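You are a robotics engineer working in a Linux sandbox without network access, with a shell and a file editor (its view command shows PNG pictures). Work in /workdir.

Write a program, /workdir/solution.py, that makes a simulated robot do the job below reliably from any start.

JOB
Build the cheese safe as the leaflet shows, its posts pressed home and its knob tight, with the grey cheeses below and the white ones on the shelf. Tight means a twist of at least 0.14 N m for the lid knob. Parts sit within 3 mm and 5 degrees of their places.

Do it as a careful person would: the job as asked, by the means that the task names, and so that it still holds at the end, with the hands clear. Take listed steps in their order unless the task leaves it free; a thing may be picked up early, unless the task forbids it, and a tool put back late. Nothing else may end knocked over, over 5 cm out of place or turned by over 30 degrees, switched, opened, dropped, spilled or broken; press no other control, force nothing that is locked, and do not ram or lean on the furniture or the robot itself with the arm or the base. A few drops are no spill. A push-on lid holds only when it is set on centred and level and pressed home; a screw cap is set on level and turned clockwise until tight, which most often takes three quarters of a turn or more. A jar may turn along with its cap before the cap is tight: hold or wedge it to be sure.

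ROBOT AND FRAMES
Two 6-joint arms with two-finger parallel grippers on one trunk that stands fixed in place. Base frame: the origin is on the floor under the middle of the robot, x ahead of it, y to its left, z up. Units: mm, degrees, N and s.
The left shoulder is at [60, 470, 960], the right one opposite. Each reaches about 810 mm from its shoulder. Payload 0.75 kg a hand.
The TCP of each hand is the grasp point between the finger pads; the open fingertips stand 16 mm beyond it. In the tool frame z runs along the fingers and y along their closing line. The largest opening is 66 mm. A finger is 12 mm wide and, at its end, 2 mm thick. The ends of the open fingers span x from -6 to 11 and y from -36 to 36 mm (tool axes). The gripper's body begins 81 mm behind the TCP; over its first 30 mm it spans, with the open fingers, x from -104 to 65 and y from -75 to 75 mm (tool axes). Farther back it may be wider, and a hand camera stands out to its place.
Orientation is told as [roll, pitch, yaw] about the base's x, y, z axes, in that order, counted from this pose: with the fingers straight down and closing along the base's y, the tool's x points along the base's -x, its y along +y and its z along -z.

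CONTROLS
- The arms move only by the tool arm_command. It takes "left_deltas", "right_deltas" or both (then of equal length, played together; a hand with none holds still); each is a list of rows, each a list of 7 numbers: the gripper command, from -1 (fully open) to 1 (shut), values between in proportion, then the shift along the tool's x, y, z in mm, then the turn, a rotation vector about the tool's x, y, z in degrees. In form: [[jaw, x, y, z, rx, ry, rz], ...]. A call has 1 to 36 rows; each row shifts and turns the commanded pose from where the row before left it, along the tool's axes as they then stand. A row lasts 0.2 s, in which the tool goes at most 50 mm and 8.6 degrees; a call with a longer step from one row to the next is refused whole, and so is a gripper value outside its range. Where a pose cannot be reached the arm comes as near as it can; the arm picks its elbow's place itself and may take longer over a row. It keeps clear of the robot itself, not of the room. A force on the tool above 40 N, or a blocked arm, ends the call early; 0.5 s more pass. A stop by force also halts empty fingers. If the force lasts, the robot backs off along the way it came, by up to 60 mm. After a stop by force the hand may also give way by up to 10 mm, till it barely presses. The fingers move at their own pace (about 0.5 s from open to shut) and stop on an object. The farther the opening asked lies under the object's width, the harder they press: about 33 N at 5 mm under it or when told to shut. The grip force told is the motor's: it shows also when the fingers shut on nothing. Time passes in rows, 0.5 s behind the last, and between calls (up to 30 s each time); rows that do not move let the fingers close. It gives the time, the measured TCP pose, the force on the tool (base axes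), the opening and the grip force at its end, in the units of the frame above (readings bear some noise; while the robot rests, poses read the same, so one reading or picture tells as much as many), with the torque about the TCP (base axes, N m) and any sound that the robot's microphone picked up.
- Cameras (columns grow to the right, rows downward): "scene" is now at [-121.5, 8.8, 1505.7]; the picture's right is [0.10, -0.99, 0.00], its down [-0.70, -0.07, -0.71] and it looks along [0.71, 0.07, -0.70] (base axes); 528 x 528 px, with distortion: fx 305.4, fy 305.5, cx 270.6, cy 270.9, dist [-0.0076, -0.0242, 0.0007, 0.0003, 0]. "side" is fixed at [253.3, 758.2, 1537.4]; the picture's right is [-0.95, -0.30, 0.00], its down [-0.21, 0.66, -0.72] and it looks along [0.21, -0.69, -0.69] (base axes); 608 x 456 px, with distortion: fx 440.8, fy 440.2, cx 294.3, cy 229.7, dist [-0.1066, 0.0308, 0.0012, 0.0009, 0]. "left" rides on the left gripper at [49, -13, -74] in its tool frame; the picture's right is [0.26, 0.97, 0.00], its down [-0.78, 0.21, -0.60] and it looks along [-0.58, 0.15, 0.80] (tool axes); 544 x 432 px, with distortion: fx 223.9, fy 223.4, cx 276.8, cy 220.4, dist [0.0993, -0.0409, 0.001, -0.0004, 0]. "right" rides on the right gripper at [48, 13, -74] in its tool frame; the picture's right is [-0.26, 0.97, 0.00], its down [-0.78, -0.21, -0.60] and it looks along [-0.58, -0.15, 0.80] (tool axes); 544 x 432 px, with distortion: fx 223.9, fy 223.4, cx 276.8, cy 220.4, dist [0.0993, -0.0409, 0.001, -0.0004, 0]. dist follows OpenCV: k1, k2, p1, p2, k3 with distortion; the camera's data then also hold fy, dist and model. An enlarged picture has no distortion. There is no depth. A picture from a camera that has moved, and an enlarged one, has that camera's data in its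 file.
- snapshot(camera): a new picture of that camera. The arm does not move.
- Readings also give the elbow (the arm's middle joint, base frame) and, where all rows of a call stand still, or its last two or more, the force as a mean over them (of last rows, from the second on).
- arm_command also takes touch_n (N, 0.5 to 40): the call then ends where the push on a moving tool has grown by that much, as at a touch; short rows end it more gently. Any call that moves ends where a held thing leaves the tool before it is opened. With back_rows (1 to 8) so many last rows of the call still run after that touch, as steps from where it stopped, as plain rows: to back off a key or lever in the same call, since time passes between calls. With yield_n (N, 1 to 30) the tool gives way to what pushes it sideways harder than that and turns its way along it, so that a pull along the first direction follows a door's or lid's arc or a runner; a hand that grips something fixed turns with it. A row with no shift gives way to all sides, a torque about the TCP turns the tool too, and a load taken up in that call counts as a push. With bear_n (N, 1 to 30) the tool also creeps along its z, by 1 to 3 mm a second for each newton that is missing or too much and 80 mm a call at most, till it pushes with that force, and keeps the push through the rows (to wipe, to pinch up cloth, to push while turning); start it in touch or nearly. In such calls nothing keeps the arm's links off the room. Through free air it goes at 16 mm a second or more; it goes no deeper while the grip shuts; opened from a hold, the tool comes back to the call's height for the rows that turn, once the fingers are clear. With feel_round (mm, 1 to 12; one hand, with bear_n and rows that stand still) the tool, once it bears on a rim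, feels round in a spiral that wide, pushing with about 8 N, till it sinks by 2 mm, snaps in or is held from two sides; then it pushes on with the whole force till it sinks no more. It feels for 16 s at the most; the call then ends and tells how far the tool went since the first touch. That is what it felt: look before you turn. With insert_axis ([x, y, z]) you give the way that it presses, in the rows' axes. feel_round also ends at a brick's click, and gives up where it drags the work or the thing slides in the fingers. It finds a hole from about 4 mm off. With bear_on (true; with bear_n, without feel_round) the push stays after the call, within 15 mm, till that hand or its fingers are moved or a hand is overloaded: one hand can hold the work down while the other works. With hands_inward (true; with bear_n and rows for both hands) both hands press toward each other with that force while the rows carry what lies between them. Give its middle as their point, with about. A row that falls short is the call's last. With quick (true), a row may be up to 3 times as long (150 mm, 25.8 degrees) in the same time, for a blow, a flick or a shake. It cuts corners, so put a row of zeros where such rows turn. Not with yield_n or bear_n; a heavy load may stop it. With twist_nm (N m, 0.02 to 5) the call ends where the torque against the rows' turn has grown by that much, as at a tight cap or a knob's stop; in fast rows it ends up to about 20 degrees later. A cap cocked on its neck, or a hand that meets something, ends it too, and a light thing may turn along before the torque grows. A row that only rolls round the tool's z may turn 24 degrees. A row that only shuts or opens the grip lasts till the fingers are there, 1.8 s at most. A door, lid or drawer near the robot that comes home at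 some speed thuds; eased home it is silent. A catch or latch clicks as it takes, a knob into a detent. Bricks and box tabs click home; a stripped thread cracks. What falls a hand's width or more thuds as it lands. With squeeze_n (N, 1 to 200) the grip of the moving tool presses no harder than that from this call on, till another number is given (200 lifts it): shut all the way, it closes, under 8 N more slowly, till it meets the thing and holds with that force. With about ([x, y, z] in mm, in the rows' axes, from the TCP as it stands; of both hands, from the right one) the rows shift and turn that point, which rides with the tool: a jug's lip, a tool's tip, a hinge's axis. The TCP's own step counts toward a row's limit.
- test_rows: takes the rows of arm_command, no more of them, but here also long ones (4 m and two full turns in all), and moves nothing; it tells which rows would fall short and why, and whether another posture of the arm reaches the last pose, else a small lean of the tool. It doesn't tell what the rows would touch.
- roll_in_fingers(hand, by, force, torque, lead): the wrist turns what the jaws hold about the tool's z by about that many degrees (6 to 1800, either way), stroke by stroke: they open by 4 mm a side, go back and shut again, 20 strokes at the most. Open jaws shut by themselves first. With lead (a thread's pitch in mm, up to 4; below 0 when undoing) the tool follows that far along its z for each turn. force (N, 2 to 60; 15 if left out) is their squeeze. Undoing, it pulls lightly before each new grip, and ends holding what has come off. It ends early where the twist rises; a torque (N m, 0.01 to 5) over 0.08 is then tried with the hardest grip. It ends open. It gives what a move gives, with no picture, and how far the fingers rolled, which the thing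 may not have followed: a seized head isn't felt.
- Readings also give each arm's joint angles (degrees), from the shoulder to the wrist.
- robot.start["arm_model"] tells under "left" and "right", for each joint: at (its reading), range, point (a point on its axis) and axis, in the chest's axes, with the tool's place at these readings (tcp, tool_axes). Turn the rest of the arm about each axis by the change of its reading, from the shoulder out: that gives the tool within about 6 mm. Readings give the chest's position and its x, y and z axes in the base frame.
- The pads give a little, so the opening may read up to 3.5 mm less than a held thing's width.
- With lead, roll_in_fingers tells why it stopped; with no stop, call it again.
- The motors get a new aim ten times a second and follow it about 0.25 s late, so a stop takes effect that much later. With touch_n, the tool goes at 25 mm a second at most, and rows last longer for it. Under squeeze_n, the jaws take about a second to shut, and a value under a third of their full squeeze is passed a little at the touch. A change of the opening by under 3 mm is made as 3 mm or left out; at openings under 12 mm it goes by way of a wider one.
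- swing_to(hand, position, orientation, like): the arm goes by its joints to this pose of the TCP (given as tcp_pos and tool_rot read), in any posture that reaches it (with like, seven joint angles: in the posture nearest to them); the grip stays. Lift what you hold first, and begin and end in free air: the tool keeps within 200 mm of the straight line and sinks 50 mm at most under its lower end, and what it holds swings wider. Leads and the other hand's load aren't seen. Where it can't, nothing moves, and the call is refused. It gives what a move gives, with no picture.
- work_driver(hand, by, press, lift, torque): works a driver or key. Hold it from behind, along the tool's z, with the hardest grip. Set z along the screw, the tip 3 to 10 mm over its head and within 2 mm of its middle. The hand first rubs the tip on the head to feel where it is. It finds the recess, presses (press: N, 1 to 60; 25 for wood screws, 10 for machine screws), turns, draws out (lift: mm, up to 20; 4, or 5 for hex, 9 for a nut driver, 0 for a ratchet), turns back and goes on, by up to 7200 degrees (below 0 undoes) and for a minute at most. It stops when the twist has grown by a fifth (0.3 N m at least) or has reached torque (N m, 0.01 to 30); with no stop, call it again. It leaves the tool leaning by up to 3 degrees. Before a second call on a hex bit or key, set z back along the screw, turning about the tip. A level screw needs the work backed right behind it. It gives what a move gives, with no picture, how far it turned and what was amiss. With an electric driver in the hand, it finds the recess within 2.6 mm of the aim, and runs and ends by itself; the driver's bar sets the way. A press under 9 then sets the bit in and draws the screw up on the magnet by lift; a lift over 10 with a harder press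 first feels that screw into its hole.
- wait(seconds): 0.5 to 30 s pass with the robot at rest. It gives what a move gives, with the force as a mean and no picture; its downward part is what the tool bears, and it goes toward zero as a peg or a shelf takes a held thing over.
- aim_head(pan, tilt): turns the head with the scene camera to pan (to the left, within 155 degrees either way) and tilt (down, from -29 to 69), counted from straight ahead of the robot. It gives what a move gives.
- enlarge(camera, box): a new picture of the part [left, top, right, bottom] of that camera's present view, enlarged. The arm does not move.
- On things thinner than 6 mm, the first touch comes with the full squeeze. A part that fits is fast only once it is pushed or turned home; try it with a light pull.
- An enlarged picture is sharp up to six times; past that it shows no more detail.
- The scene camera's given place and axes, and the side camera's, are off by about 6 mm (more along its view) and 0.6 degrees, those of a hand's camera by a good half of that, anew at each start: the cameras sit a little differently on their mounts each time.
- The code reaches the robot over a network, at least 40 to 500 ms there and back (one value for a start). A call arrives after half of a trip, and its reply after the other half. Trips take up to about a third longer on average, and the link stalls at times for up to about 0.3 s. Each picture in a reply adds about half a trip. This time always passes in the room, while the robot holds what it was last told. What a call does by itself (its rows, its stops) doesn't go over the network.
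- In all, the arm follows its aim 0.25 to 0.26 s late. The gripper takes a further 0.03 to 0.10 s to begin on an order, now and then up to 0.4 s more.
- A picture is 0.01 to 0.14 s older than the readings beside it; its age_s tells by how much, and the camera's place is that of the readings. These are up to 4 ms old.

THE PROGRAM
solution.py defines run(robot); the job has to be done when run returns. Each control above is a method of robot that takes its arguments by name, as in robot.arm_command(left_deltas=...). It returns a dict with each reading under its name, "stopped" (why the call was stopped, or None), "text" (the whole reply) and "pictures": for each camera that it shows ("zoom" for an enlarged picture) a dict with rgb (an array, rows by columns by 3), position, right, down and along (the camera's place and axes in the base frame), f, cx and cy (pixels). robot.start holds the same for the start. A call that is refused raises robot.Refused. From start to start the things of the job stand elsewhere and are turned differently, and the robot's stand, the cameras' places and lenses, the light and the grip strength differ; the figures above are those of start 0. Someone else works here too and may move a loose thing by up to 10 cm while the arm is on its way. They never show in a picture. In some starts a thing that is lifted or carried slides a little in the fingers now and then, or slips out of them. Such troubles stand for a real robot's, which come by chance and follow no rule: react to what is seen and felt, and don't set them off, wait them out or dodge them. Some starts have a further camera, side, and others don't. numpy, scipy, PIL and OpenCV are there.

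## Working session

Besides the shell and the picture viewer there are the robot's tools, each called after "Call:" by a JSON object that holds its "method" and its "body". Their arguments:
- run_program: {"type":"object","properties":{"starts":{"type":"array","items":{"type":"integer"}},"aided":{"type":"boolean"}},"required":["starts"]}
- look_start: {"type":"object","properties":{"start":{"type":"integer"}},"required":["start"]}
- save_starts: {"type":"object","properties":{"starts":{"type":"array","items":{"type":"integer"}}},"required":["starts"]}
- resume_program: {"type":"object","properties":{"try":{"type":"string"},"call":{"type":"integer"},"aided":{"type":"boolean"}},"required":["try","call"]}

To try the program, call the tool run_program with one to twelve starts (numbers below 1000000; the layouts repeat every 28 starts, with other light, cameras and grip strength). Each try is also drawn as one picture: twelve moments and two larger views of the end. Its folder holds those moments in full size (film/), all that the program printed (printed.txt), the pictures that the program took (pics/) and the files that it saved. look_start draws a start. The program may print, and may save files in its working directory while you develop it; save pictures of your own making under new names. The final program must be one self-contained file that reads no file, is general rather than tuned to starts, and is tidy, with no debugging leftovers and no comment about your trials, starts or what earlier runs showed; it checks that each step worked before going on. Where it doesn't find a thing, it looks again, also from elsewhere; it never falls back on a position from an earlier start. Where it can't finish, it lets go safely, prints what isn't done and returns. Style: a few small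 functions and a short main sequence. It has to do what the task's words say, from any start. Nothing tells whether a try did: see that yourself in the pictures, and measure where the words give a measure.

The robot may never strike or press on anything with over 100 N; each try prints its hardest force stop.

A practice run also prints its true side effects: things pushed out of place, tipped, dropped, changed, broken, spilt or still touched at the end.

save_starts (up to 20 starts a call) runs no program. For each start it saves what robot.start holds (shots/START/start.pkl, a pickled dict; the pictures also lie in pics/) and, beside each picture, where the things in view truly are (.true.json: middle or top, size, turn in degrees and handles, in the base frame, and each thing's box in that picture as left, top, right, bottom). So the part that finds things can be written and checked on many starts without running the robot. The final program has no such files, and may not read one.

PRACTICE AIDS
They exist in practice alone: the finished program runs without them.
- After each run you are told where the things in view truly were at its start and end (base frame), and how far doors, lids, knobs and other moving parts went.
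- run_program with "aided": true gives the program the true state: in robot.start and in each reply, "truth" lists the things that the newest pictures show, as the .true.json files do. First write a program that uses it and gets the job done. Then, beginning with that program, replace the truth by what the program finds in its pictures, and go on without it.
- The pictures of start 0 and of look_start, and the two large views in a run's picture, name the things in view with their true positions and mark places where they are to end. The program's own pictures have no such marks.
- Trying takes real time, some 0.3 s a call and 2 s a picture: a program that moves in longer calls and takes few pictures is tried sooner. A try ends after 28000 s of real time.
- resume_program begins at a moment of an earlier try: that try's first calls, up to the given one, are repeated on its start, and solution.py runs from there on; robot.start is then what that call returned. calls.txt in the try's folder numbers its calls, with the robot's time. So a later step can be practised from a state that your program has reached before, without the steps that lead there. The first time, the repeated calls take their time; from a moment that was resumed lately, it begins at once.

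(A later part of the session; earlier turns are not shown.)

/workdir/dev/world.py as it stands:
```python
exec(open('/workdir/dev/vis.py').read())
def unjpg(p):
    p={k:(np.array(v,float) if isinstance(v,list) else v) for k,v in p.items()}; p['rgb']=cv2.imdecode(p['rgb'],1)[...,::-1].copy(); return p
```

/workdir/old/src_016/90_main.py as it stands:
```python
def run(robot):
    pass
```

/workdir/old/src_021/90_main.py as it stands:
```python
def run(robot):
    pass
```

```bash
cd /workdir; cat src/60_bench.py src/65_survey.py
```

```text
# ---------------------------------------------------------------- the bench

PARK, WORK_TOP = np.array([-32, -5, 85, 0, 75, 0.]), 780
STANDING = np.array([1, 1, .05, .03, .03, 1.])
ASKEW = np.array([3, 3, 4, 12, 12, 1.])
SLIP = np.array([1, .3, 1, .8, 2, .8])
WOBBLE = np.array([.15, .15, .05, .03, .03, .1])


class Bench:
    """The arms, the cameras, the things, and what is believed of their poses."""

    def __init__(self, robot):
        self.robot, self.belief, self.watcher, self.plan = robot, Belief(), None, None
        self.things, self.lost, self.mounted, self.shunned = [], [], [], []
        picture = robot.start['pictures']['scene']
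        self.head = Body('head', local=picture_pose(picture))
        self.eye = Camera('scene', picture, np.eye(4), self.head)
        self.belief.doubt(self.eye, (5, 5, 8, .5, .5, .5))
        self.table = Body('table', SHAPES['table'], pose((0, 0, WORK_TOP)))
        self.arms = [Arm(robot, side, self.belief) for side in ('left', 'right')]

    @property
    def base(self):
        return self.named('base')[0]

    def named(self, name):
        return [thing for thing in self.things if thing.name == name]

    def add(self, name, local, parent):
        self.things.append(Body(name, SHAPES[name], local, parent))
        return self.things[-1]

    def hand_over(self, thing, parent, spread, local=None):
        """From now on the thing rides on that parent."""
        thing.put(thing.pose if local is None else parent.pose @ local, parent)
        self.belief.doubt(thing, spread, keep=0)

    def room(self, without=None, extra=()):
        return Room([self.table, *extra] + [thing for thing in self.things if thing is not without])

    def view(self, points, most=6):
        return View(self.eye.shoot(self.robot, points, most), self.eye)

    def other(self, arm):
        return self.arms[arm is self.arms[0]]

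    def bodies(self):
        """All that may hide a thing."""
        return [thing for thing in self.things if thing not in self.lost] + [part for arm in self.arms for part in arm.parts]

    def match(self, views, seen, least=.4):
        """Fits the bodies to the views, leaving out those that don't fit; returns those that did."""
        while True:
            fit = Fit(views, seen, self.bodies(), self.belief).search().polish()
            tried, seen = seen, [body for body in seen if fit.shows(body, least)]
            if seen and all(body in seen or fit.count(body)[0] < 25 for body in tried):
                self.belief.learn(fit)
                return seen
            fit.undo()
            if not seen:
                return []

    def seek(self, views, thing, spread, frame=None):
        """Looks for a thing with more and more doubt of its pose; tells whether it is seen."""
        for scale, least in ((1, .7), (4, .65), (1, .45)):
            before = self.belief.cover.copy()
            self.belief.doubt(thing, scale * spread, frame=frame)
            if self.match(views, [thing], least):
                return True
            self.belief.cover = before
        return False

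    def panorama(self):
        """Three enlarged pictures side by side, which show the whole work top."""
        wide, side = self.eye.size[0], self.eye.size[0] / 3
        top = round(self.eye.project(carry(self.table.pose, [(490, 0, 30)]))[0][0, 1] - side / 2)
        tiles = [self.robot.enlarge(camera='scene', box=[k * side, top, (k + 1) * side, top + side])['pictures']['zoom']
                 for k in (0, 2, 1)]
        whole = {**tiles[2], 'cx': tiles[2]['cx'] + wide, 'rgb': np.tile(tiles[2]['rgb'], (1, 3, 1))}
        for tile in tiles:
            s = whole['f'] / tile['f']
            warp = np.array([[s, 0, whole['cx'] - s * tile['cx']], [0, s, whole['cy'] - s * tile['cy']]])
            cv2.warpAffine(tile['rgb'], warp, whole['rgb'].shape[1::-1], whole['rgb'], borderMode=cv2.BORDER_TRANSPARENT)
        return View(whole, self.eye)

    def look(self, arm, wanted=(), points=None):
        """Corrects the poses of the hand, its load and the things; the head and a watching hand look at the points."""
        views, found = [arm.view()], []
        if points is not None:
            views += [self.view(points)] + [other.view(points) for other in self.arms if other is self.watcher]
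        for view in views:
            found += self.match([view], [thing for thing in self.things if thing is not arm.load])
        for thing in wanted:
            if thing is arm.load:
                if not self.seek(views, thing, SLIP, arm.pinch):
                    raise Trouble(f'the {thing.name} is not seen in the hand')
            elif thing not in found:
                if not self.seek(views, thing, ASKEW if thing.shape is CHEESE else 2 * STANDING, pose(thing.centre)):
                    self.miss(thing)

    def miss(self, thing):
        self.lost.append(thing)
        raise Trouble(f'the {thing.name} is not where it was')

    def travel(self, arm, tool):
        path = route(arm, self.room(arm.load, self.other(arm).parts), arm.chain.joints(tool))
        if path is None:
            raise Trouble('there is no clear way')
        self.watcher = None if self.watcher is arm else self.watcher
        arm.follow(path)

    def watch(self, arm, points, tool):
        """Brings the idle hand to where it sees the points from another side than the working hand, bound for the tool pose."""
        other, middle, spots = self.other(arm), points.mean(0), []
        other.jaw = WIDEST
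        room, sight = self.room(extra=arm.parts + [Body('hand', GRIPPER, tool)]), unit(middle - arm.camera.at)
        for heading, tilt, far in product(range(-120, 121, 15), (45, 55, 65, 75), (170, 220)):
            spot = backed(pose(middle + (0, 0, 35), aim(heading, tilt, 180)), far)
            (q, cost), eye = strain(other.chain, spot), (spot @ other.mount)[:3, 3]
            if cost < 1 and room.clearance(other.chain, q, WIDEST) > 35:
                spots.append((cost + 3 * hidden(eye, points, arm.parts).mean() + (unit(middle - eye) @ sight) ** 2, spot))
        for _, spot in sorted(spots, key=lambda spot: spot[0])[:8]:
            if route(other, room, other.chain.joints(spot), least=.9):
                self.travel(other, spot)
                self.watcher = other
                return

    def park(self, *arms):
        for arm in arms:
            if np.abs(arm.joints - PARK).max() > 5:
                self.travel(arm, arm.chain.tool(PARK))

    def calibrate(self, arm):
        """Finds the camera's place on the hand from the fingers, and the joints' offsets from the kit."""
        middle = self.base.at
        for tilt, heading, opening in ((15, 25, WIDEST), (35, -15, 18)):
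            spot = np.array([middle[0] - 110, middle[1] / 2 - 170 * arm.chain.sign, middle[2] + 230])
            arm.jaw = opening
            self.travel(arm, pose(spot, aim(heading * arm.chain.sign, tilt, 180)))
            views = [arm.view()]
            self.match(views, arm.fingers)
            if len(self.match(views, self.things)) < 3:
                raise Trouble(f'the {arm.name} hand does not see the kit')
        self.park(arm)


# ---------------------------------------------------------------- finding the things

AREA, CELL = ((320, 760), (-660, 660)), 220
WOOD, TEAL = ((15, 90), (4, 26), (27, 65)), ((20, 78), (-22, -7), (-10, 10))
GREY, WHITE = ((18, 64), (-3, 2), (-9, 8)), ((66, 100), (-6, 4), (-4, 24))
FLAT, FACING = [spin(yaw) for yaw in range(-88, 90, 4)], [spin(yaw) for yaw in range(-24, 25, 4)]


class Looks:
    """A thing's colour, how it may stand or lie, the score that shows it, and how far it may lean."""

    def __init__(self, colour, standing, least, lying=(), lean=(.02, .02)):
        self.colour, self.standing, self.least, self.lying = colour, standing, least, lying
        self.spread = np.array([5, 5, .05, *lean, 4])


def on_its_side(radius, middle, step):
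    return [spin(yaw) @ pose((0, 0, radius), (0, 90, 0)) @ pose((0, 0, -middle)) for yaw in range(0, 360, step)]


LOOKS = {
    'base': Looks(WOOD, [lifted(T, BASE_HIGH) for T in FLAT], .33), 'lid': Looks(WOOD, FLAT, .4), 'shelf': Looks(WOOD, FLAT, .33),
    'row of posts': Looks(WOOD, FACING, .25), 'post': Looks(WOOD, [], .25, on_its_side(12, 57, 6)),
    'long panel': Looks(TEAL, FACING, .22, lean=(.1, 1)), 'end panel': Looks(TEAL, FACING, .2, lean=(.1, 2)),
    'white cheese': Looks(WHITE, [pose()], .22, on_its_side(24.5, 16, 20)),
    'grey cheese': Looks(GREY, [pose()], .2, on_its_side(24.5, 16, 20)),
    'knob': Looks(WHITE, [pose()], .22, on_its_side(17, 22, 20))}
KIT = ['lid', 'shelf', 'row of posts'] + ['long panel', 'end panel', 'white cheese', 'grey cheese'] * 2 + ['knob']


def silhouette(view, bodies):
    mask = np.zeros(view.size[::-1], np.uint8)
    for body in bodies:
        for block in body.shape.shown:
            pixels, p = view.project(carry(body.pose, block.points))
            if p[:, 2].min() > 15:
                cv2.fillConvexPoly(mask, cv2.convexHull(np.int32(pixels + .5)), 1)
    return mask > 0


def support(marks, like, reach, shifts=np.zeros((1, 3))):
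    """For each shift of the body, how near its marks lie to edges and how well its colour fills its outline."""
    view, body = marks.view, marks.body
    (pixels, normals, _), mask = marks.linear([]), silhouette(view, [body])
    p = np.float32(view.project(carry(body.pose, marks.own))[1])[:, None] + np.float32(shifts @ view.pose[:3, :3])
    at = view.f * p[..., :2] / np.maximum(p[..., 2:], 1) + np.float32(view.axis + 1.5)

    def read(picture, aside, *layer):
        return picture[(*layer, *(np.clip(at[..., k] + aside[:, k, None], 0, view.size[k] + 1).astype(int) for k in (1, 0)))]

    edges = read(view.nearness(reach), 0 * normals, bin_of(normals)[:, None]).sum(0) / (len(p) + 10)
    beside = np.vstack([read(like, side * normals) for side in (-5, 5)])
    inside = np.hstack([mask[tuple(np.int32(pixels + side * normals + .5).T[::-1])] for side in (-5, 5)])
    return edges * (beside[inside].sum(0) / (inside.sum() + 4) - .25 * beside[~inside].sum(0) / ((~inside).sum() + 4) + .3)


def guesses(view, shape, like, stances, area):
    """Poses in the area, the likeliest first."""
    shifts, found = box(*[np.arange(2, CELL, 4) - CELL / 2] * 2, [0]), []
    for centre, stance in product(box(*[np.arange(low + CELL / 2, high, CELL) for low, high in area], [0]), stances):
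        marks = Marks(view, Body('guess', shape, pose(centre) @ stance), [], most=90)
        score = support(marks, like, 3, shifts)
        for _ in range(5):
            best = score.argmax()
            found.append((score[best], pose(shifts[best]) @ marks.body.pose))
            score[np.linalg.norm(shifts - shifts[best], axis=1) < 15] = -1
    return [T for _, T in sorted(found, key=lambda guess: -guess[0])]


def find(bench, view, name, stances, spread):
    """The best pose for a thing of that name that the view shows besides the known ones, or None."""
    shape, looks, known = SHAPES[name], LOOKS[name], bench.bodies()
    alike = [body for body in known if body.name in LOOKS and LOOKS[body.name].colour == looks.colour]
    like = np.pad(view.likeness(looks.colour) * ~silhouette(view, alike), 1)
    room, core, tried, best = Room(known + [bench.table]), np.vstack(list(shape.skins())), [], (looks.least, None)
    for T in guesses(view, shape, like, stances, AREA):
        points = carry(T, core)
        foot = points[points[:, 2] < points[:, 2].min() + 3].mean(0, keepdims=True) - (0, 0, 12)
        rests = name == 'base' or room.gaps(foot).min() == 0 and (room.gaps(points + (0, 0, 3)).min(0) == 0).mean() < .05
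        if rests and all(apart(T, other) > 14 for other in tried):
            body, belief = Body(name, shape, T), Belief()
            belief.doubt(body, spread, frame=pose(body.centre))
            if Fit([view], [body], known, belief).search(600).polish().shows(body, .5):
                best = max(best, (support(Marks(view, body, known), like, 2)[0], body.pose), key=lambda found: found[0])
            tried.append(T)
        if len(tried) >= 30:
            break
    return best[1]


def lookouts(bench):
    """Views of the work top: the head's first, then from each empty hand held high over it."""
    yield bench.panorama()
    for arm in bench.arms:
        for x, y in ((400, 330), (500, 260), (420, 70)) if arm.load is None else ():
            bench.travel(arm, pose(bench.table.at + (x, -y * arm.chain.sign, 290), aim(0, 15, 180)))
            yield arm.view()
        bench.park(arm)


def pin(bench, view, things):
    """Ties the poses of things that were just found to the view that showed them."""
    for thing in things:
        bench.belief.doubt(thing, LOOKS[thing.name].spread * (4, 4, 1, 1, 1, 1), keep=0, frame=pose(thing.centre))
    bench.belief.learn(Fit([view], things, bench.bodies(), bench.belief).polish((1.3, 1.3)))


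def unpack(bench, name, T):
    """Adds the things that were found at that pose, with their holders."""
    local = inverse(bench.table.pose) @ T
    if name == 'row of posts':
        posts = [bench.add('post', local @ pose((0, y, TENON)), bench.table) for y in ROW]
        bench.add('stand', local, bench.table)
        return posts
    if 'panel' in name:
        bench.add('rack', spin(yaw_of(T), local[:3, 3]), bench.table)
    return [bench.add(name, local, bench.table)]


def survey(bench):
    """Finds the base, which tells the work top's height, and then the rest of the kit."""
    wanted, bench.things = list(KIT), []
    for view in lookouts(bench):
        found = []
        for rise in () if bench.things else (0, -50, 50):
            stances = [lifted(T, WORK_TOP + rise) for T in LOOKS['base'].standing]
            T = find(bench, view, 'base', stances, (12, 12, 12, 0, 0, 4))
            if T is not None:
                bench.table.local = pose((0, 0, T[2, 3] - BASE_HIGH))
                bench.belief.doubt(bench.table, (0, 0, 10, 0, 0, 0), keep=0)
                found = unpack(bench, 'base', T)
                break
        for name in list(wanted) if bench.things else ():
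            T = find(bench, view, name, [bench.table.pose @ T for T in LOOKS[name].standing], LOOKS[name].spread)
            if T is not None:
                found += unpack(bench, name, T)
                wanted.remove(name)
        if found:
            pin(bench, view, found)
        if not wanted:
            return
    raise Trouble('not found: ' + ', '.join(wanted))


def relocate(bench, thing, spots=()):
    """Finds a thing again: where it was or at one of these spots, else wherever it may stand or lie."""
    looks, tops = LOOKS[thing.name], [(bench.table, 0), (bench.base, 0)]
    tops += [(body, {'shelf': SHELF_THICK, 'lid': LID_TOP}[body.name]) for body in bench.named('shelf') + bench.named('lid')]
    tops = [(top, z) for top, z in tops if thing not in top.line()]
    for view in lookouts(bench):
        for spot in spots:
            bench.hand_over(thing, spot.parent, (1, 1, 4, 1, 1, 1), spot.local)
            if bench.match([view], [thing], .7):
                return
        for stances, (top, z) in product((looks.standing, looks.lying), tops):
            T = find(bench, view, thing.name, [lifted(T, top.at[2] + z) for T in stances], looks.spread)
            if T is not None:
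                thing.put(T, top)
                return pin(bench, view, [thing])
    raise Trouble(f'the {thing.name} is nowhere to be seen')
```

```bash
cd /workdir; cat src/70_kinds.py src/90_main.py
```

```text
# ---------------------------------------------------------------- how each part is handled

HOVER, THREAD, TIGHT = 14, 3, .14


class Kind:
    """How a part is handled. Grips are (tool pose on the part, cost); turns are its symmetries.

    It comes free of its holder after a lift by out, and meets the rim of its place at the height rim. Where the
    reach demands it, it may be taken with skewed jaws, or be left to slide the last of the way down its grooves.
    """

    def __init__(self, grips, turns, width, opening, out, rim, play, squeeze=200, guide=0, skews=(0,), slides=(0,)):
        self.grips, self.turns = sorted(grips, key=lambda grip: grip[1]), turns
        self.width, self.opening, self.out, self.rim, self.squeeze = width, opening, out, rim, squeeze
        self.play, self.guide, self.skews, self.slides, self.release = np.array(play), guide, skews, slides, width + 10


def leaning(points, headings, tilts, rolls=(180, 0), depth=4):
    """Grips from these points, headings and tilts; those with the camera on top see more and are preferred."""
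    return [(grip_at(point, heading, tilt, roll, depth), cost + (roll == 0))
            for (point, cost), heading, tilt, roll in product(points, headings, tilts, rolls)]


def rail_grips(places, headings):
    return leaning([((0, y, HIGH - 9), abs(y) / 50) for y in places], headings, range(0, 81, 10), depth=7)


QUARTERS, ANY_TURN, IN_GROOVES = range(0, 360, 90), range(0, 360, 10), (.5, .7, 4, .5, .3, .3)
POST_FOOT = Kind(leaning([((0, 0, z), z / 30) for z in (25, 45, 65)], QUARTERS, range(30, 81, 10)), [0], 24, 44, 0, 0, STANDING)
ROUND = Kind(leaning([((0, 0, 19), 0)], [0], range(12, 70, 8), depth=3) + leaning([((0, 0, 18), 2)], [0], range(12, 70, 8), depth=7),
             ANY_TURN, 49, 64, 40, 0, STANDING * 2, squeeze=4.5)
KINDS = {
    'post': Kind(leaning([((0, 0, z), z / 200) for z in (60, 85, 110)], [0], range(30, 81, 10), [180]),
                 QUARTERS, 24, 44, 28, TENON, (.2, .2, 1, .2, .2, .5)),
    'grey cheese': ROUND, 'white cheese': ROUND,
    'end panel': Kind(rail_grips(range(-40, 41, 20), (90, -90)), [0], 6, 24, 32, POST_HIGH, IN_GROOVES,
                      guide=10, slides=(0, 10, 20)),
    'long panel': Kind(rail_grips(range(-75, 76, 25), [90]), (0, 180), 6, 26, 32, POST_HIGH, IN_GROOVES,
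                       guide=10, skews=(0, 5, -5, 8, -8), slides=(0, 10, 20, 30)),
    'shelf': Kind(leaning([((0, 0, 32), 0)], range(0, 180, 10), range(20, 71, 10), depth=6),
                  (0, 180), 18, 36, 25, POST_HIGH - LEDGE_HIGH, (1.5, 1.5, 2, 1, 1, 1)),
    'lid': Kind(leaning([((0, 0, 24), 0)], range(0, 180, 10), range(20, 61, 8), depth=11), (0, 180), 8, 26, 25, LID_UNDER, (2, 2, 2, 1, 1, 1)),
    'knob': Kind(leaning([((0, 0, 25), 0)], [0], range(20, 61, 8)), ANY_TURN, 34, 52, 30, STUD - THREAD, (1, 1, 2, 1, 1, 0), squeeze=22)}


class Plan:
    """Which arm takes a thing by which grip, and which of the equal poses of its place it goes to."""

    def __init__(self, bench, thing, place, kind=None, arms=None, most=np.inf):
        self.thing, self.kind, self.cost, self.arm = thing, kind or KINDS[thing.name], most, None
        self.origin, self.final, self.rim, self.troubles = Body(thing.name, thing.shape, thing.local, thing.parent), True, self.kind.rim, 0
        kind, rooms = self.kind, (bench.room(thing, extra=[place]), bench.room())
        for (grip, cost), arm in product(kind.grips, arms or bench.arms):
            cost += 5 * sum(grip is other for other in bench.shunned)
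            ends = [(lifted(grip, slide), kind.rim + HOVER - slide, slide / 8) for slide in kind.slides]
            more, last, end, way_out = self.station(arm, rooms[0], place, ends, kind.release, self.cost - cost)
            starts = [(pose(grip[:3, 3], about(2, skew) @ grip[:3, :3]), kind.out, abs(skew) / 3) for skew in kind.skews]
            rest, first, start, way_in = self.station(arm, rooms[1], thing, starts, kind.opening, self.cost - cost - more)
            if cost + more + rest < self.cost:
                self.cost, self.arm, self.chosen, self.entry, self.exit = cost + more + rest, arm, grip, way_in, way_out
                self.grip, self.pick, self.slide = spin(first) @ grip, spin(first) @ start, end[2, 3] - grip[2, 3]
                self.place = Body(place.name, place.shape, place.local @ spin(last - first), place.parent)

    def station(self, arm, room, body, choices, opening, most):
        """The cheapest of these tool poses on the body, in any of its turns, and the free way to it."""
        best = np.inf, None, None, None
        for (grip, rise, extra), turn in product(choices, self.kind.turns if most > 0 else ()):
            tool = body.pose @ spin(turn) @ grip
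            cost, free = station_cost(arm, room, tool, opening, rise, min(best[0], most) - extra)
            if cost + extra < best[0]:
                best = cost + extra, turn, grip, inverse(tool) @ free
        return best

    def turn_back(self):
        """From now on the thing is bound for where it came from."""
        self.place, self.exit, self.final, self.rim, self.slide = self.origin, self.entry, False, self.kind.out - 12, 0

    def tool(self, rise=0, aside=(0, 0)):
        """The tool pose that holds the thing so far over its place."""
        return pose((*aside, rise)) @ self.place.pose @ inverse(self.thing.local)

    def height(self):
        return self.thing.at[2] - self.place.at[2]

    def astray(self):
        """How far the thing's corners lie aside from the line over its place."""
        corners = self.thing.shape.bounds * ((0, 0, 1) if self.kind.turns is ANY_TURN else 1)
        return np.linalg.norm((carry(self.thing.pose, corners) - carry(self.place.pose, corners))[:, :2], axis=1).max()

    def outline(self, rise):
        """Points around the thing so far over its place, and around the rim."""
        corners = self.thing.shape.bounds + np.sign(self.thing.shape.bounds - self.thing.shape.middle) * 20
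        return carry(lifted(self.place.pose, rise), corners)


def choose(bench, things, place):
    """The best plan for one of these things; where the way by a resting place is better, the plan to go there."""
    best = min((Plan(bench, thing, place, most=60) for thing in things), key=lambda plan: plan.cost)
    cost = best.cost - 4
    for thing, spot in product(things, resting_places(bench, place) if cost > 4 else ()):
        first, home = Plan(bench, thing, spot, most=cost), (thing.local, thing.parent)
        thing.local, thing.parent = spot.local, spot.parent
        second = Plan(bench, thing, place, most=cost - first.cost)
        thing.local, thing.parent = home
        if first.arm and second.arm and thing.parent is not spot.parent:
            best, cost, first.final, first.rim = first, first.cost + second.cost, False, 0
    if best.arm is None:
        raise Trouble(f'the {place.name} is out of reach')
    return best


def resting_places(bench, place):
    """Where one hand can leave a thing for the other."""
    if place.name == 'lid':
        return [Body('lid', place.shape, pose((-22, y, POST_HIGH)), bench.base) for y in (-35, 35)]
    if place.name in ('grey cheese', 'white cheese', 'knob'):
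        return [Body(place.name, place.shape, pose((-4, y, TENON)), *bench.named('stand')) for y in (0, -60, 60)]
    return []


# ---------------------------------------------------------------- the job

def get_ready(bench):
    """Takes the hands out of the head's view, finds the kit, and learns where the hands truly are."""
    below = Room([Body('table', SHAPES['table'], pose((0, 0, min(arm.hand.at[2] for arm in bench.arms) - 70)))])
    for arm in bench.arms:
        arm.sync()
        arm.follow(route(arm, below, PARK, least=-1))
    survey(bench)
    for arm in bench.arms:
        bench.calibrate(arm)


def steps(bench):
    """The leaflet's steps in their order: what is done, by which function, and with what."""
    def part(name, local, parent):
        return name, mount, Body(name, SHAPES[name], local, parent)

    yield 'finding the kit', get_ready
    base, (shelf,), (lid,) = bench.base, bench.named('shelf'), bench.named('lid')
    yield from (part('post', pose(corner), base) for corner in CORNERS)
    yield 'drawing the base near', draw_near, base.at - (41, 0, 0)
    yield from (part('grey cheese', pose((0, y, 0)), base) for y in (-DISC_Y, DISC_Y))
    yield from (part('end panel', spin(90 * side, (0, POST_Y * side, 0)), base) for side in (1, -1))
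    yield part('shelf', spin(90, (0, 0, LEDGE_HIGH)), base)
    yield from (part('white cheese', pose((y * np.sign(shelf.local[1, 0]), 0, SHELF_THICK)), shelf) for y in (-DISC_Y, DISC_Y))
    yield from (part('long panel', pose((x, 0, 0)), base) for x in (POST_X, -POST_X))
    yield part('lid', pose((0, 0, POST_HIGH - LID_UNDER)), base)
    yield part('knob', pose((0, 0, LID_TOP + THREAD)), lid)
    yield 'tightening the knob', tighten


def clear_hands(bench):
    """Puts back what is still held, and takes both hands away."""
    if bench.plan:
        with suppress(Trouble):
            put_back(bench, bench.plan)
    for arm in bench.arms:
        with suppress(Trouble):
            withdraw(bench, arm)
            bench.park(arm)


def run(robot):
    bench = Bench(robot)
    for what, step, *details in steps(bench):
        try:
            persist(bench, step, *details)
        except Trouble as trouble:
            print(f'Not done: {what} and all that follows ({trouble}).')
            break
    clear_hands(bench)
```

```bash
cd /workdir; cat src/80_skills.py
```

```text
# ---------------------------------------------------------------- taking and leaving things

def grasp(bench, plan):
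    arm, thing, kind = plan.arm, plan.thing, plan.kind
    arm.jaw = kind.opening
    bench.travel(arm, thing.pose @ plan.pick @ plan.entry)
    bench.look(arm, [thing])
    arm.glide(thing.pose @ plan.pick @ between(plan.entry, np.eye(4), 2)[0])
    bench.look(arm, [thing])
    arm.settle(thing.pose @ plan.pick, within=1.3)
    bench.look(arm, [thing])
    arm.grip(0, squeeze_n=kind.squeeze)
    if not kind.width - 4.5 < arm.opening < kind.width + 3:
        bench.miss(thing)


def take(bench, plan):
    arm, thing = plan.arm, plan.thing
    bench.park(bench.other(arm))
    grasp(bench, plan)
    rise = max(plan.kind.out, plan.rim + HOVER - plan.height() if plan.astray() < 15 else 0)
    arm.load, arm.heard, bench.plan = thing, '', plan
    bench.hand_over(thing, arm.hand, (1.2, 1.2, 1.2, 1.5, 1.5, 1.5), inverse(plan.grip))
    arm.glide(lifted(arm.hand.pose, rise), free=False)
    bench.look(arm, [thing])


def line_up(bench, plan):
    """Brings the held thing just over the rim of its place."""
    arm, rise = plan.arm, plan.rim + 8
    for _ in range(5):
        bench.look(arm, [bench.base] * (plan.final and not bench.mounted[4:]) + [plan.thing], plan.outline(rise))
        if plan.height() < plan.rim + 8 and plan.astray() < 1.6:
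            break
        rise = plan.rim + (4 if plan.astray() < 5 else 8)
        arm.settle(plan.tool(rise), plan.thing.local[:3, 3], upright=.3)


def sink(bench, plan, rise):
    """Lowers the held thing to that height; while it sticks, it circles under a light push. Tells whether it got there."""
    arm = plan.arm
    arm.glide(plan.tool(rise), gap=5, free=False)
    for radius in (0, 1, 1.8, 2.6, 3.5):
        if radius:
            circle = [plan.tool(plan.height(), aside) for aside in ring(radius, 0, count=12)[:, :2]]
            arm.follow(circle + [plan.tool(rise)], push=(0, 0, -2), free=False)
        bench.belief.doubt(bench.base, WOBBLE * 3)
        bench.look(arm, [plan.thing], plan.outline(rise))
        if lean_of(plan.thing.pose) > 6:
            return False
        if plan.height() < max(rise, plan.slide) + 3.5:
            return True
    return False


def lower(bench, plan):
    """Leads the held thing past the rim and down to its seat; tells whether it got there."""
    for rise in plan.rim - np.array([7, 20, 50, 90]):
        if rise > plan.slide + 4:
            if not sink(bench, plan, rise):
                return False
            if plan.kind.guide:
                plan.arm.grip(0, squeeze_n=plan.kind.guide)
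    for _ in range(3):
        seated = sink(bench, plan, plan.slide - 1)
        if not seated or plan.astray() < 1.6 or plan.kind.guide:
            break
    return seated


def put_in(bench, plan):
    arm = plan.arm
    bench.travel(arm, plan.tool(plan.rim + HOVER))
    bench.watch(arm, plan.outline(plan.rim), plan.tool(plan.slide))
    for _ in range(2):
        line_up(bench, plan)
        if lower(bench, plan):
            return
        arm.grip(0, squeeze_n=plan.kind.squeeze)
        arm.glide(lifted(arm.hand.pose, plan.rim + HOVER - plan.height()), free=False)
    raise Trouble(f'the {plan.thing.name} does not go in')


def press_home(plan):
    """Pushes the post down harder and harder till it snaps in; a fresh grip frees it where it binds."""
    arm = plan.arm
    for _ in range(3):
        with suppress(Trouble):
            for force in range(10, 41, 6):
                if 'snap' not in arm.heard:
                    arm.follow([plan.tool(-1)] * 3, push=(0, 0, -force), free=False)
        arm.follow([plan.tool()] * 2, free=False)
        if 'snap' in arm.heard:
            return
        arm.grip(plan.kind.release)
        arm.settle(plan.tool(1))
        arm.grip(0)
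    raise Trouble('the post does not snap in')


def leave(bench, plan):
    """Lets go, draws back and looks how the thing sits."""
    arm, thing = plan.arm, plan.thing
    arm.grip(plan.kind.release)
    arm.load = bench.plan = None
    bench.hand_over(thing, plan.place.parent, plan.kind.play, plan.place.local)
    arm.glide(arm.hand.pose @ plan.exit, free=False)
    bench.belief.doubt(bench.base, WOBBLE * 3)
    bench.look(arm, [thing], plan.outline(0))


def sits(thing, place):
    return np.linalg.norm(thing.centre - place.centre) < 2.2 and lean_of(thing.pose) < 4


def mount(bench, place):
    """Brings a part to its place, by way of a resting place if need be, and sets it anew if it sits badly."""
    for _ in range(3):
        spare = [thing for thing in bench.named(place.name) if thing not in bench.mounted]
        begun = [thing for thing in spare if thing.parent is not bench.table]
        if bench.plan is None and not (begun and sits(begun[0], place) and place.name != 'post'):
            take(bench, choose(bench, begun or spare, place))
        plan = bench.plan
        if plan:
            begun = [plan.thing]
            put_in(bench, plan)
            if place.name == 'post':
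                press_home(plan)
                bench.mounted.append(plan.thing)
            leave(bench, plan)
        if sits(begun[0], place):
            bench.mounted += [thing for thing in begun[:1] if thing not in bench.mounted]
            return
    raise Trouble(f'the {place.name} does not sit well')


def withdraw(bench, arm):
    """Lifts a held thing clear of the others, or draws the open hand back from them."""
    room, tool = bench.room(arm.load), arm.hand.pose
    if arm.load:
        skin, rise = carry(arm.load.pose, np.vstack(list(arm.load.shape.skins()))), 0
        while room.gap(skin + (0, 0, rise)) < 12 and arm.chain.spare(lifted(tool, rise + 4)) > 3:
            rise += 4
        arm.glide(lifted(tool, rise), free=False)
    elif room.clearance(arm.chain, arm.joints, arm.opening) < 30:
        arm.grip(min(max(arm.jaw, arm.opening + 10), WIDEST))
        free = station_cost(arm, room, tool, arm.jaw, 0)[1]
        arm.glide(backed(tool, 50) if free is None else free, free=False)


def recover(bench):
    """Frees the hands, finds again what has moved or slipped, and puts back what can't be brought to its place."""
    plan, spots = bench.plan, []
    if plan:
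        plan.troubles += 1
        plan.arm.grip(0, squeeze_n=plan.kind.squeeze)
        if plan.arm.opening < .55 * plan.kind.width:
            bench.lost.append(plan.thing)
            plan.thing.put(plan.thing.pose, bench.table)
            plan.arm.load = bench.plan = None
            spots = [plan.place, plan.origin]
    for arm in bench.arms:
        withdraw(bench, arm)
    while bench.lost:
        thing = bench.lost[0]
        bench.park(*bench.arms)
        relocate(bench, thing, spots or [Body(thing.name, thing.shape, thing.local, thing.parent)])
        bench.lost.pop(0)
    if bench.plan and plan.troubles > 1:
        put_back(bench, plan)


def put_back(bench, plan):
    bench.shunned.append(plan.chosen)
    plan.turn_back()
    put_in(bench, plan)
    leave(bench, plan)


def persist(bench, step, *details, tries=7):
    """Does a step; when something goes wrong, sets things right and takes it up again."""
    for attempt in range(tries):
        try:
            if attempt:
                recover(bench)
            return step(bench, *details)
        except Trouble:
            if attempt == tries - 1:
                raise


def draw_near(bench, goal):
    """Draws the base toward the robot by its two near posts, so that its far side comes within reach."""
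    base = bench.base
    posts = sorted(sorted(bench.named('post'), key=lambda post: post.at[0])[:2], key=lambda post: -post.at[1])
    plans = [Plan(bench, post, Body('post', post.shape, pose(goal - base.at) @ post.pose), POST_FOOT, [arm])
             for arm, post in zip(bench.arms, posts)]
    if not all(plan.arm for plan in plans):
        raise Trouble('the near posts are out of reach')
    for plan in plans:
        grasp(bench, plan)
    for _ in range(3):
        shift, before = (goal - base.at) * (1, 1, 0), [arm.hand.pose for arm in bench.arms]
        if np.linalg.norm(shift) < 4:
            break
        drive({arm: arm.commands(between(T, pose(shift) @ T, 8), 2.5 * unit(shift)) for arm, T in zip(bench.arms, before)})
        went = np.mean([arm.hand.at - T[:3, 3] for arm, T in zip(bench.arms, before)], axis=0)
        base.put(pose(went * (1, 1, 0)) @ base.pose, bench.table)
        bench.belief.doubt(base, STANDING * 2)
        bench.match([bench.view(carry(base.pose, base.shape.bounds * 1.3))], [base] + bench.named('post'))
    for plan in plans:
        plan.arm.grip(POST_FOOT.opening)
    for plan in plans:
        plan.arm.glide(plan.arm.hand.pose @ plan.exit, free=False)
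        bench.look(plan.arm)


def knob_grip(at, heading, tilt):
    return grip_at(at + (0, 0, 25), heading, tilt, 0)


def longest_stroke(bench, knob):
    """The arm, its tilt, and its first and last heading for the longest clockwise stroke about the knob."""
    room, best = bench.room(knob), (0,)
    for arm, tilt in product(bench.arms, (44, 50, 56)):
        first = 150
        for heading in range(150, -151, -5):
            q, cost = strain(arm.chain, knob_grip(knob.at, heading, tilt))
            if cost > .4 or room.clearance(arm.chain, q, WIDEST) < 10:
                first = heading - 5
            elif first - heading > best[0]:
                best = first - heading, arm, tilt, (first + heading) / 2
    if best[0] < 30:
        raise Trouble('the knob is out of reach')
    span, arm, tilt, middle = best
    return arm, tilt, middle + min(span, 100) / 2, middle - min(span, 100) / 2


def is_tight(twists):
    """The readings hold some 0.05 N m of the joints' friction, so the last ones have to lie well over the mark."""
    return any(min(twists[-count:]) > TIGHT + margin for count, margin in ((2, .12), (4, .07), (8, .04)))


def tighten(bench):
    """Turns the knob stroke by stroke till it is tight, and keeps the lid in the middle as it goes."""
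    (knob,), (lid,), kind = bench.named('knob'), bench.named('lid'), KINDS['knob']
    arm, tilt, first, last = longest_stroke(bench, knob)
    twists = [0]

    def look():
        bench.belief.doubt(lid, (1, 1, 0, 0, 0, .6))
        bench.belief.doubt(knob, (0, 0, .2, 0, 0, 0))
        bench.belief.doubt(bench.base, WOBBLE * 4)
        bench.look(arm, [knob, lid], carry(lid.pose, lid.shape.bounds * (1, 1, 6) - (0, 0, 100)))

    bench.park(bench.other(arm))
    arm.jaw = kind.opening
    bench.travel(arm, backed(knob_grip(knob.at, first, tilt), 40))
    for _ in range(int(2000 / (first - last))):
        look()
        arm.settle(knob_grip(knob.at, first, tilt), within=1.2)
        arm.grip(0, squeeze_n=kind.squeeze)
        heading, middle = first, np.r_[bench.base.at[:2], knob.at[2]]
        while heading > last and not is_tight(twists):
            heading = max(heading - (10 if max(twists[-3:]) < .11 else 2.5), last)
            arm.glide(knob_grip(middle, heading, tilt), push=(0, 0, -2), free=False)
            twists.append(arm.twist)
        if is_tight(twists):
            break
        arm.grip(kind.opening)
        arm.follow([knob_grip(knob.at, heading, tilt) for heading in np.linspace(last, first, 10)])
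    for _ in range(3):
        look()
        aside = (bench.base.at - lid.at) * (1, 1, 0)
        if np.linalg.norm(aside) < 1.5:
            break
        arm.glide(pose(aside) @ arm.hand.pose, push=1.5 * unit(aside), free=False)
    arm.grip(kind.opening)
    arm.glide(backed(arm.hand.pose, 50))
    if not is_tight(twists):
        raise Trouble('the knob does not get tight')
```

```bash
cd /workdir; cat dev/debug.py dev/exp.py dev/ck.py dev/plans.py; ls runs | tail -20; ls runs/023_start48
```

```text
# ================================================================ dev only
import pickle, time, os, warnings, traceback
warnings.filterwarnings('ignore')
np.set_printoptions(precision=2, suppress=True, linewidth=220)
LOG = []
NAMES = {'cheese safe base':'base','corner post':'post','end panel':'end panel','long panel':'long panel','slatted shelf':'shelf','grey goat cheese':'grey cheese','white goat cheese':'white cheese','cheese safe lid':'lid','lid knob':'knob'}
class Spy:
    Refused = None
    def __init__(s, robot):
        s.r, s.start, s.n, s.truth, s.last, s.Refused, s.pics = robot, robot.start, 0, robot.start.get('truth'), robot.start, robot.Refused, 0
    def __getattr__(s, k):
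        if k.startswith('__') or k == 'r': raise AttributeError(k)
        def call(**a):
            s.n += 1
            r = getattr(s.r, k)(**a)
            if r.get('truth'): s.truth = r['truth']
            if 'clock' in r: s.last = r
            if k == 'enlarge': s.pics += 1
            extra = [l for l in r['text'].split('\n') if k != 'enlarge' and not l.startswith(('clock', 'left_', 'right_', 'chest', 'head pan', 'truth', 'left joints', 'right joints', 'taken'))]
            if extra or r.get('stopped'): log('TEXT', k, r.get('stopped'), [e[:200] for e in extra], repr(r.get('heard')))
            return r
        return call
    def __getstate__(s): return dict(n=s.n, truth=s.truth, last={k: v for k, v in s.last.items() if k != 'pictures'}, pics=s.pics)
SPY = None
def log(*a):
    with open('log.txt', 'a') as f: print('%4d %6.1f' % (SPY.n, SPY.last['clock']) if SPY else '', *a, file=f)
def overlay(fit, view):
    s = 2
    im = cv2.resize(view.rgb[..., ::-1].copy(), None, fx=s, fy=s, interpolation=cv2.INTER_CUBIC) if getattr(view, 'im', None) is None else view.im
    for m, h in fit.met.items():
        if m.view is view:
            for p, ok in zip(view.project(carry(m.body.pose, m.own))[0], h):
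                cv2.circle(im, tuple(int(x) for x in np.clip((p + .5) * s - .5, -999, 9999) * 16), 20, (255, 0, 0) if ok else (0, 0, 255), -1, cv2.LINE_AA, 4)
    view.im = im
    os.makedirs('ov', exist_ok=True)
    cv2.imwrite('ov/%04d.jpg' % view.n, im, [1, 80])
_view = View.__init__
def view_init(s, *a): _view(s, *a); s.n = SPY.n if SPY else 0
View.__init__ = view_init
_polish = Fit.polish
def polish(s, *a, **k):
    _polish(s, *a, **k)
    if len(s.free) == 1 and s.free[0].parent is None and s.free[0].shape: return s
    per = ' '.join('%s:%d/%.2f' % (b.name[:5], *s.count(b)) for b in s.seen if s.count(b)[0])
    sh = s.shift.reshape(-1, 6)
    big = ' '.join('%s(%.1f,%.1f)' % (b.name[:5], np.linalg.norm(x[:3]), np.linalg.norm(x[3:])) for b, x in zip(s.free, sh) if np.abs(x * (1, 1, 1, 2, 2, 2)).max() > .5)
    log('  fit', [v.name[0] + '%d' % v.f for v in s.views], per, '|', big, '| chi %.0f' % (s.shift @ np.linalg.solve(s.prior, s.shift) if len(sh) else 0))
    for v in s.views: overlay(s, v)
    return s
Fit.polish = polish
_follow = Arm.follow
MOVES = []
def follow(s, path, *a, **k):
    q0, c0, t0, tr = s.q.copy(), s.chain.joints(s.command, s.q), SPY.last['clock'], s.trim.copy()
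    _follow(s, path, *a, **k)
    MOVES.append(dict(n=SPY.n, side=s.name, q0=q0, c0=c0, q1=s.q.copy(), c1=s.chain.joints(s.command, s.q), way=s.way, moved=s.moved, trim=tr, k=k, a=a, len=len(path), F=s.force, dt=SPY.last['clock'] - t0,
        want=s.chain.joints(path[-1] @ inverse(s.hand.local), s.q) - s.offsets, load=s.load and s.load.name))
    h = s.hand.pose
    log('  move', s.name[0], len(path), 'at', h[:3, 3].round(1), 'err', h[:3, 3] - path[-1][:3, 3], step_of(h @ inverse(path[-1]))[3:], 'F', s.force, 'op', s.opening, a or '', k or '')
Arm.follow = follow
def true_pose(t):
    c, n = t['centre'], NAMES.get(t['name']); z0, z1 = t['foot_top_z']
    return n, {'base': spin(t['yaw'] + 90, (*c[:2], z1)), 'post': spin(t['yaw'], (*c[:2], z1 - 130)), 'end panel': pose((c[0] + 6.7, c[1], z0), (0, -1.9, 0)), 'long panel': spin(t['yaw'] + 90, (*c[:2], z0)),
            'shelf': spin(t['yaw'], (*c[:2], z0)), 'lid': spin(t['yaw'] + 90, (*c[:2], z0))}.get(n, spin(0, (*c[:2], z0)))
def report(bench, tag=''):
    log('STATE', tag, 'offs', *[a.offsets for a in bench.arms], 'cam', *[step_of(inverse(a.mount) @ a.camera.local) for a in bench.arms], 'eye', step_of(bench.eye.local), 'table', bench.table.at[2].round(1))
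def register():
    import sys, types
    m = sys.modules['sol'] = types.ModuleType('sol')
    for k, v in list(globals().items()):
        if isinstance(v, type) and v.__module__ in (__name__, 'sol', 'builtins') and k[0].isupper(): v.__module__ = 'sol'; setattr(m, k, v)
def save(bench, tag):
    os.makedirs('ck', exist_ok=True); pickle.dump(bench, open('ck/%s.pkl' % tag, 'wb')); log('CHECKPOINT', tag, 'call', SPY.n)
def begin(robot, ck=None):
    global SPY
    SPY = Spy(robot); register()
    if ck is None: return Bench(SPY)
    bench = pickle.load(open(ck, 'rb'))
    SPY.n = bench.robot.__dict__['n']; bench.robot = SPY
    for a in bench.arms: a.robot = SPY
    for a in bench.arms: a.read(robot.start if 'left_joint angles' in robot.start else SPY.wait(seconds=.5))
    for t in bench.things: t.shape = SHAPES[t.name]
    return bench
_match = Bench.match
def match(s, views, seen, *a):
    out = _match(s, views, seen, *a)
    os.makedirs('views', exist_ok=True)
    for v in views:
        bodies = s.things + [p for a in s.arms for p in (a.hand, *a.fingers)]
        pickle.dump(dict(name=v.name, rgb=cv2.imencode('.jpg', v.rgb[..., ::-1], [1, 97])[1], f=v.f, cx=v.axis[0], cy=v.axis[1], T=v.pose, bodies=[(b.name, b.pose, b.parent.name) for b in bodies], truth=SPY.truth), open('views/%04d.pkl' % v.n, 'wb'))
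    return out
Bench.match = match
def truth(*names): log('TRUTH', [(NAMES[t['name']], *t['centre'], t['tilt'], t['yaw']) for t in SPY.truth or [] if NAMES.get(t['name']) in names])
def finish():
    pickle.dump(MOVES, open('moves.pkl', 'wb'))
def traced(name, after=None):
    fn = globals()[name]
    def wrapper(*a, **k):
        log('>', name); t = time.time()
        out = fn(*a, **k)
        if after: after(out, *a)
        return out
    globals()[name] = wrapper
def rel(plan): return step_of(inverse(plan.place.pose) @ plan.thing.pose)
def told(p, *a):
    T, U = p.thing.pose @ p.pick, p.place.pose @ p.grip
    log('PLAN', p.thing.name, p.arm.name, 'final' if p.final else 'RELAY', 'cost %.1f' % p.cost, 'grip', p.grip[:3, 3], 'tilt %.0f' % (180 - lean_of(T)), 'roll', 180 * int(T[2, 0] > 0), 'head', *['%.0f' % np.degrees(np.arctan2(X[1, 2], X[0, 2])) for X in (T, U)], 'spare', *['%.0f' % p.arm.chain.spare(X) for X in (T, U)], 'slide %.0f' % p.slide)
traced('choose', told)
for _n in ('line_up', 'sink'): traced(_n, lambda out, *a: (log('REL', out, a[2:], rel(a[1])), near_truth(a[1])))
def near_truth(plan):
    c = carry(plan.thing.pose, plan.thing.shape.bounds.mean(0)); ts = [t for t in SPY.truth or [] if NAMES.get(t['name']) == plan.thing.name]; tb = [t for t in SPY.truth or [] if NAMES.get(t['name']) == 'base']
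    if ts and tb:
        t = min(ts, key=lambda t: np.linalg.norm(t['centre'] - c)); B = plan.place.line()[-2].pose
        log('   TRUE in base', carry(inverse(true_pose(tb[0])[1]), t['centre']).round(1), 'tilt', t['tilt'], 'yaw', wrap(t['yaw'] - tb[0]['yaw'], 90), '| believed', carry(inverse(B), c).round(1), '| base', tb[0]['centre'], tb[0]['yaw'], B[:3, 3].round(1))
traced('leave', lambda out, bench, plan: (log('LEFT', plan.thing.name, rel(plan), 'sits', sits(plan.thing, plan.place)), near_truth(plan)))
for _n in ('grasp', 'press_home', 'put_in', 'withdraw', 'put_back'): traced(_n)
traced('find', lambda T, bench, view, name, *a: log('FOUND', name, None if T is None else (T[:3, 3].round(), round(yaw_of(T)), round(lean_of(T))), [t['centre'] for t in SPY.truth or [] if NAMES.get(t['name']) == name]))
_panorama = Bench.panorama
def panorama(bench):
    v = _panorama(bench); os.makedirs('pano', exist_ok=True)
    if SPY.truth: SPY.snapshot(camera='scene')
    pickle.dump(dict(name='scene', rgb=cv2.imencode('.png', v.rgb[..., ::-1])[1], f=v.f, cx=v.axis[0], cy=v.axis[1], T=v.pose, truth=SPY.truth, bodies=[(b.name, b.pose, b.parent.name) for b in bench.things]), open('pano/%04d.pkl' % v.n, 'wb'))
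    return v
Bench.panorama = panorama
def trouble_init(s, *a):
    Exception.__init__(s, *a); log('TROUBLE', *a, '@', '<'.join(f.name for f in traceback.extract_stack()[-2:-9:-1] if f.name not in ('wrapper', 'follow', 'run', 'persist', '<module>'))); TROUBLES.append(1)
TROUBLES = []
Trouble.__init__ = trouble_init
_tight = is_tight
def is_tight(twists):
    if len(twists) != is_tight.n: is_tight.n = len(twists); log('TWIST', twists[-1])
    return _tight(twists)
is_tight.n = 0
RESUME, STOP = None, 99
def run(robot):
    bench = begin(robot, RESUME and '/workdir/runs/%s/ck/%s.pkl' % RESUME)
    try:
        for k, (what, step, *details) in enumerate(steps(bench)):
            if RESUME and k <= RESUME[1]: continue
            log('STEP', k, what)
            try:
                persist(bench, step, *details)
            except Trouble as trouble:
                print(f'Not done: {what} ({trouble})'[:90]); log('GAVE UP', what)
                break
            report(bench); save(bench, k)
            if k == STOP: break
        clear_hands(bench); bench.panorama(); truth(*NAMES.values()); log('END', len(TROUBLES), 'troubles')
    except Exception as e:
        log('CRASH', traceback.format_exc()); print(repr(e)[:80])
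# loads a checkpoint offline: b = ck('017_start6','grey0')
exec(open('/workdir/dev/plans.py').read().split("if __name__")[0])
import types
class Spy:
    pass
def log(*a): pass
def ck(run,tag):
    m=sys.modules['sol']=types.ModuleType('sol')
    for k,v in list(globals().items()):
        if isinstance(v,type): setattr(m,k,v)
    return pickle.load(open(f'/workdir/runs/{run}/ck/{tag}.pkl','rb'))
def loadview(run,n):
    d=pickle.load(open(f'/workdir/runs/{run}/views/{n:04d}.pkl','rb'))
    d['rgb']=cv2.imdecode(d['rgb'],1)[...,::-1].copy()
    v=View(d,Camera(d['name'],d,d['T'],None)); sh={**SHAPES,'hand':GRIPPER}
    return v,[Body(nm,sh[nm],T) for nm,T,p in d['bodies'] if nm in sh],[p for nm,T,p in d['bodies'] if nm in sh]
exec(open('/workdir/dev/world.py').read())
exec(open('/workdir/dev/debug.py').read().split('class Spy')[0])
_d=open('/workdir/dev/debug.py').read(); exec(_d[_d.index('def true_pose'):_d.index('def report')])
def truths(st):
    th=[]
    for cam in ('scene','side','left','right'):
        try:
            for t in json.load(open(f'/workdir/shots/{st}/pics/000_{cam}.true.json'))['things']:
                if all(t['centre']!=u['centre'] for u in th): th.append(t)
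        except FileNotFoundError: pass
    return th
class FakeRobot:
    def __init__(s,st): s.start=pickle.load(open(f'/workdir/shots/{st}/start.pkl','rb'))
def fake(st):
    bench=Bench(FakeRobot(st)); bench.table.local=pose((0,0,784))
    for t in truths(st):
        n,T=true_pose(t)
        if n:
            if 'cheese' in n: T[2,3]=784
            b=bench.add(n,pose((0,0,-784))@T,bench.table)
            if 'panel' in n: bench.add('rack',spin(0,(*b.at[:2],0)),bench.table)
    bench.add('stand',spin(0,(*np.mean([p.at[:2] for p in bench.named('post')],0),0)),bench.table)
    for a in bench.arms: a.stand_at(a.chain.tool(PARK))
    return bench
def tell(p,t):
    if not hasattr(p,'arm'): return print('  ',p.thing.name,'NONE','%.1fs'%t)
    T,U=p.thing.pose@p.pick,lifted(p.place.pose@p.grip,p.slide)
    print('  ',p.thing.name,p.arm.name[0],'cost %.1f'%p.cost,'grip',p.grip[:3,3].round(),'tilt %.0f'%(180-lean_of(T)),'roll',180*int(T[2,0]>0),'head',*['%.0f'%np.degrees(np.arctan2(X[1,2],X[0,2])) for X in (T,U)],'spare',*['%.0f'%p.arm.chain.spare(X) for X in (T,U,lifted(U,p.kind.rim+HOVER-p.slide))],'slide %.0f'%p.slide,'%.1fs'%t)
def study(st,posts=False,way=42):
    b=fake(st); base=b.base; print('start',st,'y0',base.at[1],len(b.things))
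    def do(name,local,parent):
        t=time.time(); T=[x for x in b.named(name) if x.parent is b.table]; P=Body(name,SHAPES[name],local,parent); p=choose(b,T,P); tell(p,time.time()-t)
        if not p.final: p.thing.local,p.thing.parent=p.place.local,p.place.parent; p=choose(b,[p.thing],P); print("      then",end=""); tell(p,0)
        p.thing.local,p.thing.parent=local,parent; return p.thing
    for c,p in zip(CORNERS,b.named('post')):
        if posts: do('post',pose(c),base)
        else: p.local,p.parent=pose(c),base
    base.local=pose((-way,0,0))@base.local
    for y in (-45,45): do('grey cheese',pose((0,y,0)),base)
    for s in (1,-1): do('end panel',spin(90*s,(0,95*s,0)),base)
    shelf=do('shelf',spin(90,(0,0,LEDGE_HIGH)),base)
    for y in (-45,45): do('white cheese',pose((y,0,SHELF_THICK)),shelf)
    for x in (65,-65): do('long panel',pose((x,0,0)),base)
    lid=do('lid',pose((0,0,POST_HIGH-LID_UNDER)),base)
    do('knob',pose((0,0,LID_TOP)),lid)
if __name__=='__main__':
    for st in sys.argv[1:]: study(int(st))
017_start4
017_start6
017_start7
018_start3
019_start3
020_start3
021_start3
022_start33
023_start28
023_start29
023_start33
023_start34
023_start37
023_start38
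023_start40
023_start46
023_start47
023_start48
023_start50
023_start54
calls.txt
ck
film
film.png
log.txt
ov
pano
pics
printed.txt
solution.py
views
```

```bash
cd /workdir; cat runs/023_start37/log.txt; cat runs/023_start37/calls.txt | cut -c1-200; cat runs/023_start37/printed.txt; ls runs/023_start37; head -30 runs/023_start48/log.txt | cut -c1-220
```

```text
   0    0.0 STEP 0 finding the kit
   3   10.2   move l 38 at [ 409.6  688.  1136.4] err [-1.03 -1.1   1.25] [-0.02 -0.13  0.26] F [2.7 1.3 1.8] op 66.1  
   6   21.4   move r 42 at [ 411.  -687.8 1135. ] err [ 0.37  1.3  -0.15] [ 0.23 -0.14  0.03] F [ 2.1 -1.4  2.4] op 66.1  
  10   21.4 > find
  10   21.4 FOUND base (array([568.,  30., 832.]), 1, 0) [[560.0, 30.0, 805.0]]
  10   21.4 > find
1 0.9 s swing_to
2 8.8 s arm_command
3 10.2 s arm_command
4 11.1 s swing_to
5 19.2 s arm_command
6 21.4 s arm_command
7 21.6 s enlarge
8 21.9 s enlarge
9 22.3 s enlarge
10 22.7 s snapshot
calls.txt
film
film.png
log.txt
pano
pics
printed.txt
solution.py
   0    0.0 STEP 0 finding the kit
   3   10.7   move l 38 at [ 409.6  689.  1135.5] err [-1.03 -0.1   0.35] [-0.   0.   0.3] F [2.7 0.9 1.7] op 66.0  
   6   21.2   move r 38 at [ 410.4 -688.1 1135.5] err [-0.23  1.    0.35] [ 0.08 -0.05  0.24] F [ 2.  -1.7  1.7] op 66.0  
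  10   21.2 > find
  10   21.2 FOUND base (array([559.,  35., 823.]), 0, 0) [[560.0, 30.0, 805.0]]
  10   21.2 > find
  10   21.2 FOUND lid (array([586., 574., 781.]), 0, 0) [[445.0, -359.0, 797.0]]
  10   21.2 > find
  10   21.2 FOUND shelf (array([477., 401., 781.]), 0, 0) [[475.0, 395.0, 805.0]]
  10   21.2 > find
  10   21.2 FOUND row of posts (array([404.,  34., 781.]), 0, 0) []
  10   21.2 > find
  10   21.2 FOUND long panel (array([666., 284., 781.]), 0, 1) [[665.0, 280.0, 848.0], [665.0, -220.0, 848.0]]
  10   21.2 > find
  10   21.2 FOUND end panel (array([596., 254., 781.]), 0, 2) [[596.0, 250.0, 848.0], [596.0, -190.0, 848.0]]
  10   21.2 > find
  10   21.2   fit ['s877']  |  | chi 0
  10   21.2   fit ['s877']  |  | chi 0
  10   21.2   fit ['s877']  |  | chi 0
  10   21.2   fit ['s877']  |  | chi 0
  10   21.2 FOUND white cheese (array([438., 204., 781.]), 0, 0) [[438.0, 199.0, 800.0], [502.0, 272.0, 800.0]]
  10   21.2 > find
  10   21.2 FOUND grey cheese (array([349., 302., 781.]), 0, 0) [[510.0, 200.0, 800.0], [352.0, 299.0, 794.0]]
  10   21.2 > find
  10   21.2 FOUND long panel (array([ 663., -215.,  781.]), 0, 1) [[665.0, 280.0, 848.0], [665.0, -220.0, 848.0]]
  10   21.2 > find
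  10   21.2 FOUND end panel (array([ 593., -184.,  781.]), 0, 2) [[596.0, 250.0, 848.0], [596.0, -190.0, 848.0]]
  10   21.2 > find
  10   21.2   fit ['s877']  |  | chi 0
  10   21.2   fit ['s877']  |  | chi 0
```

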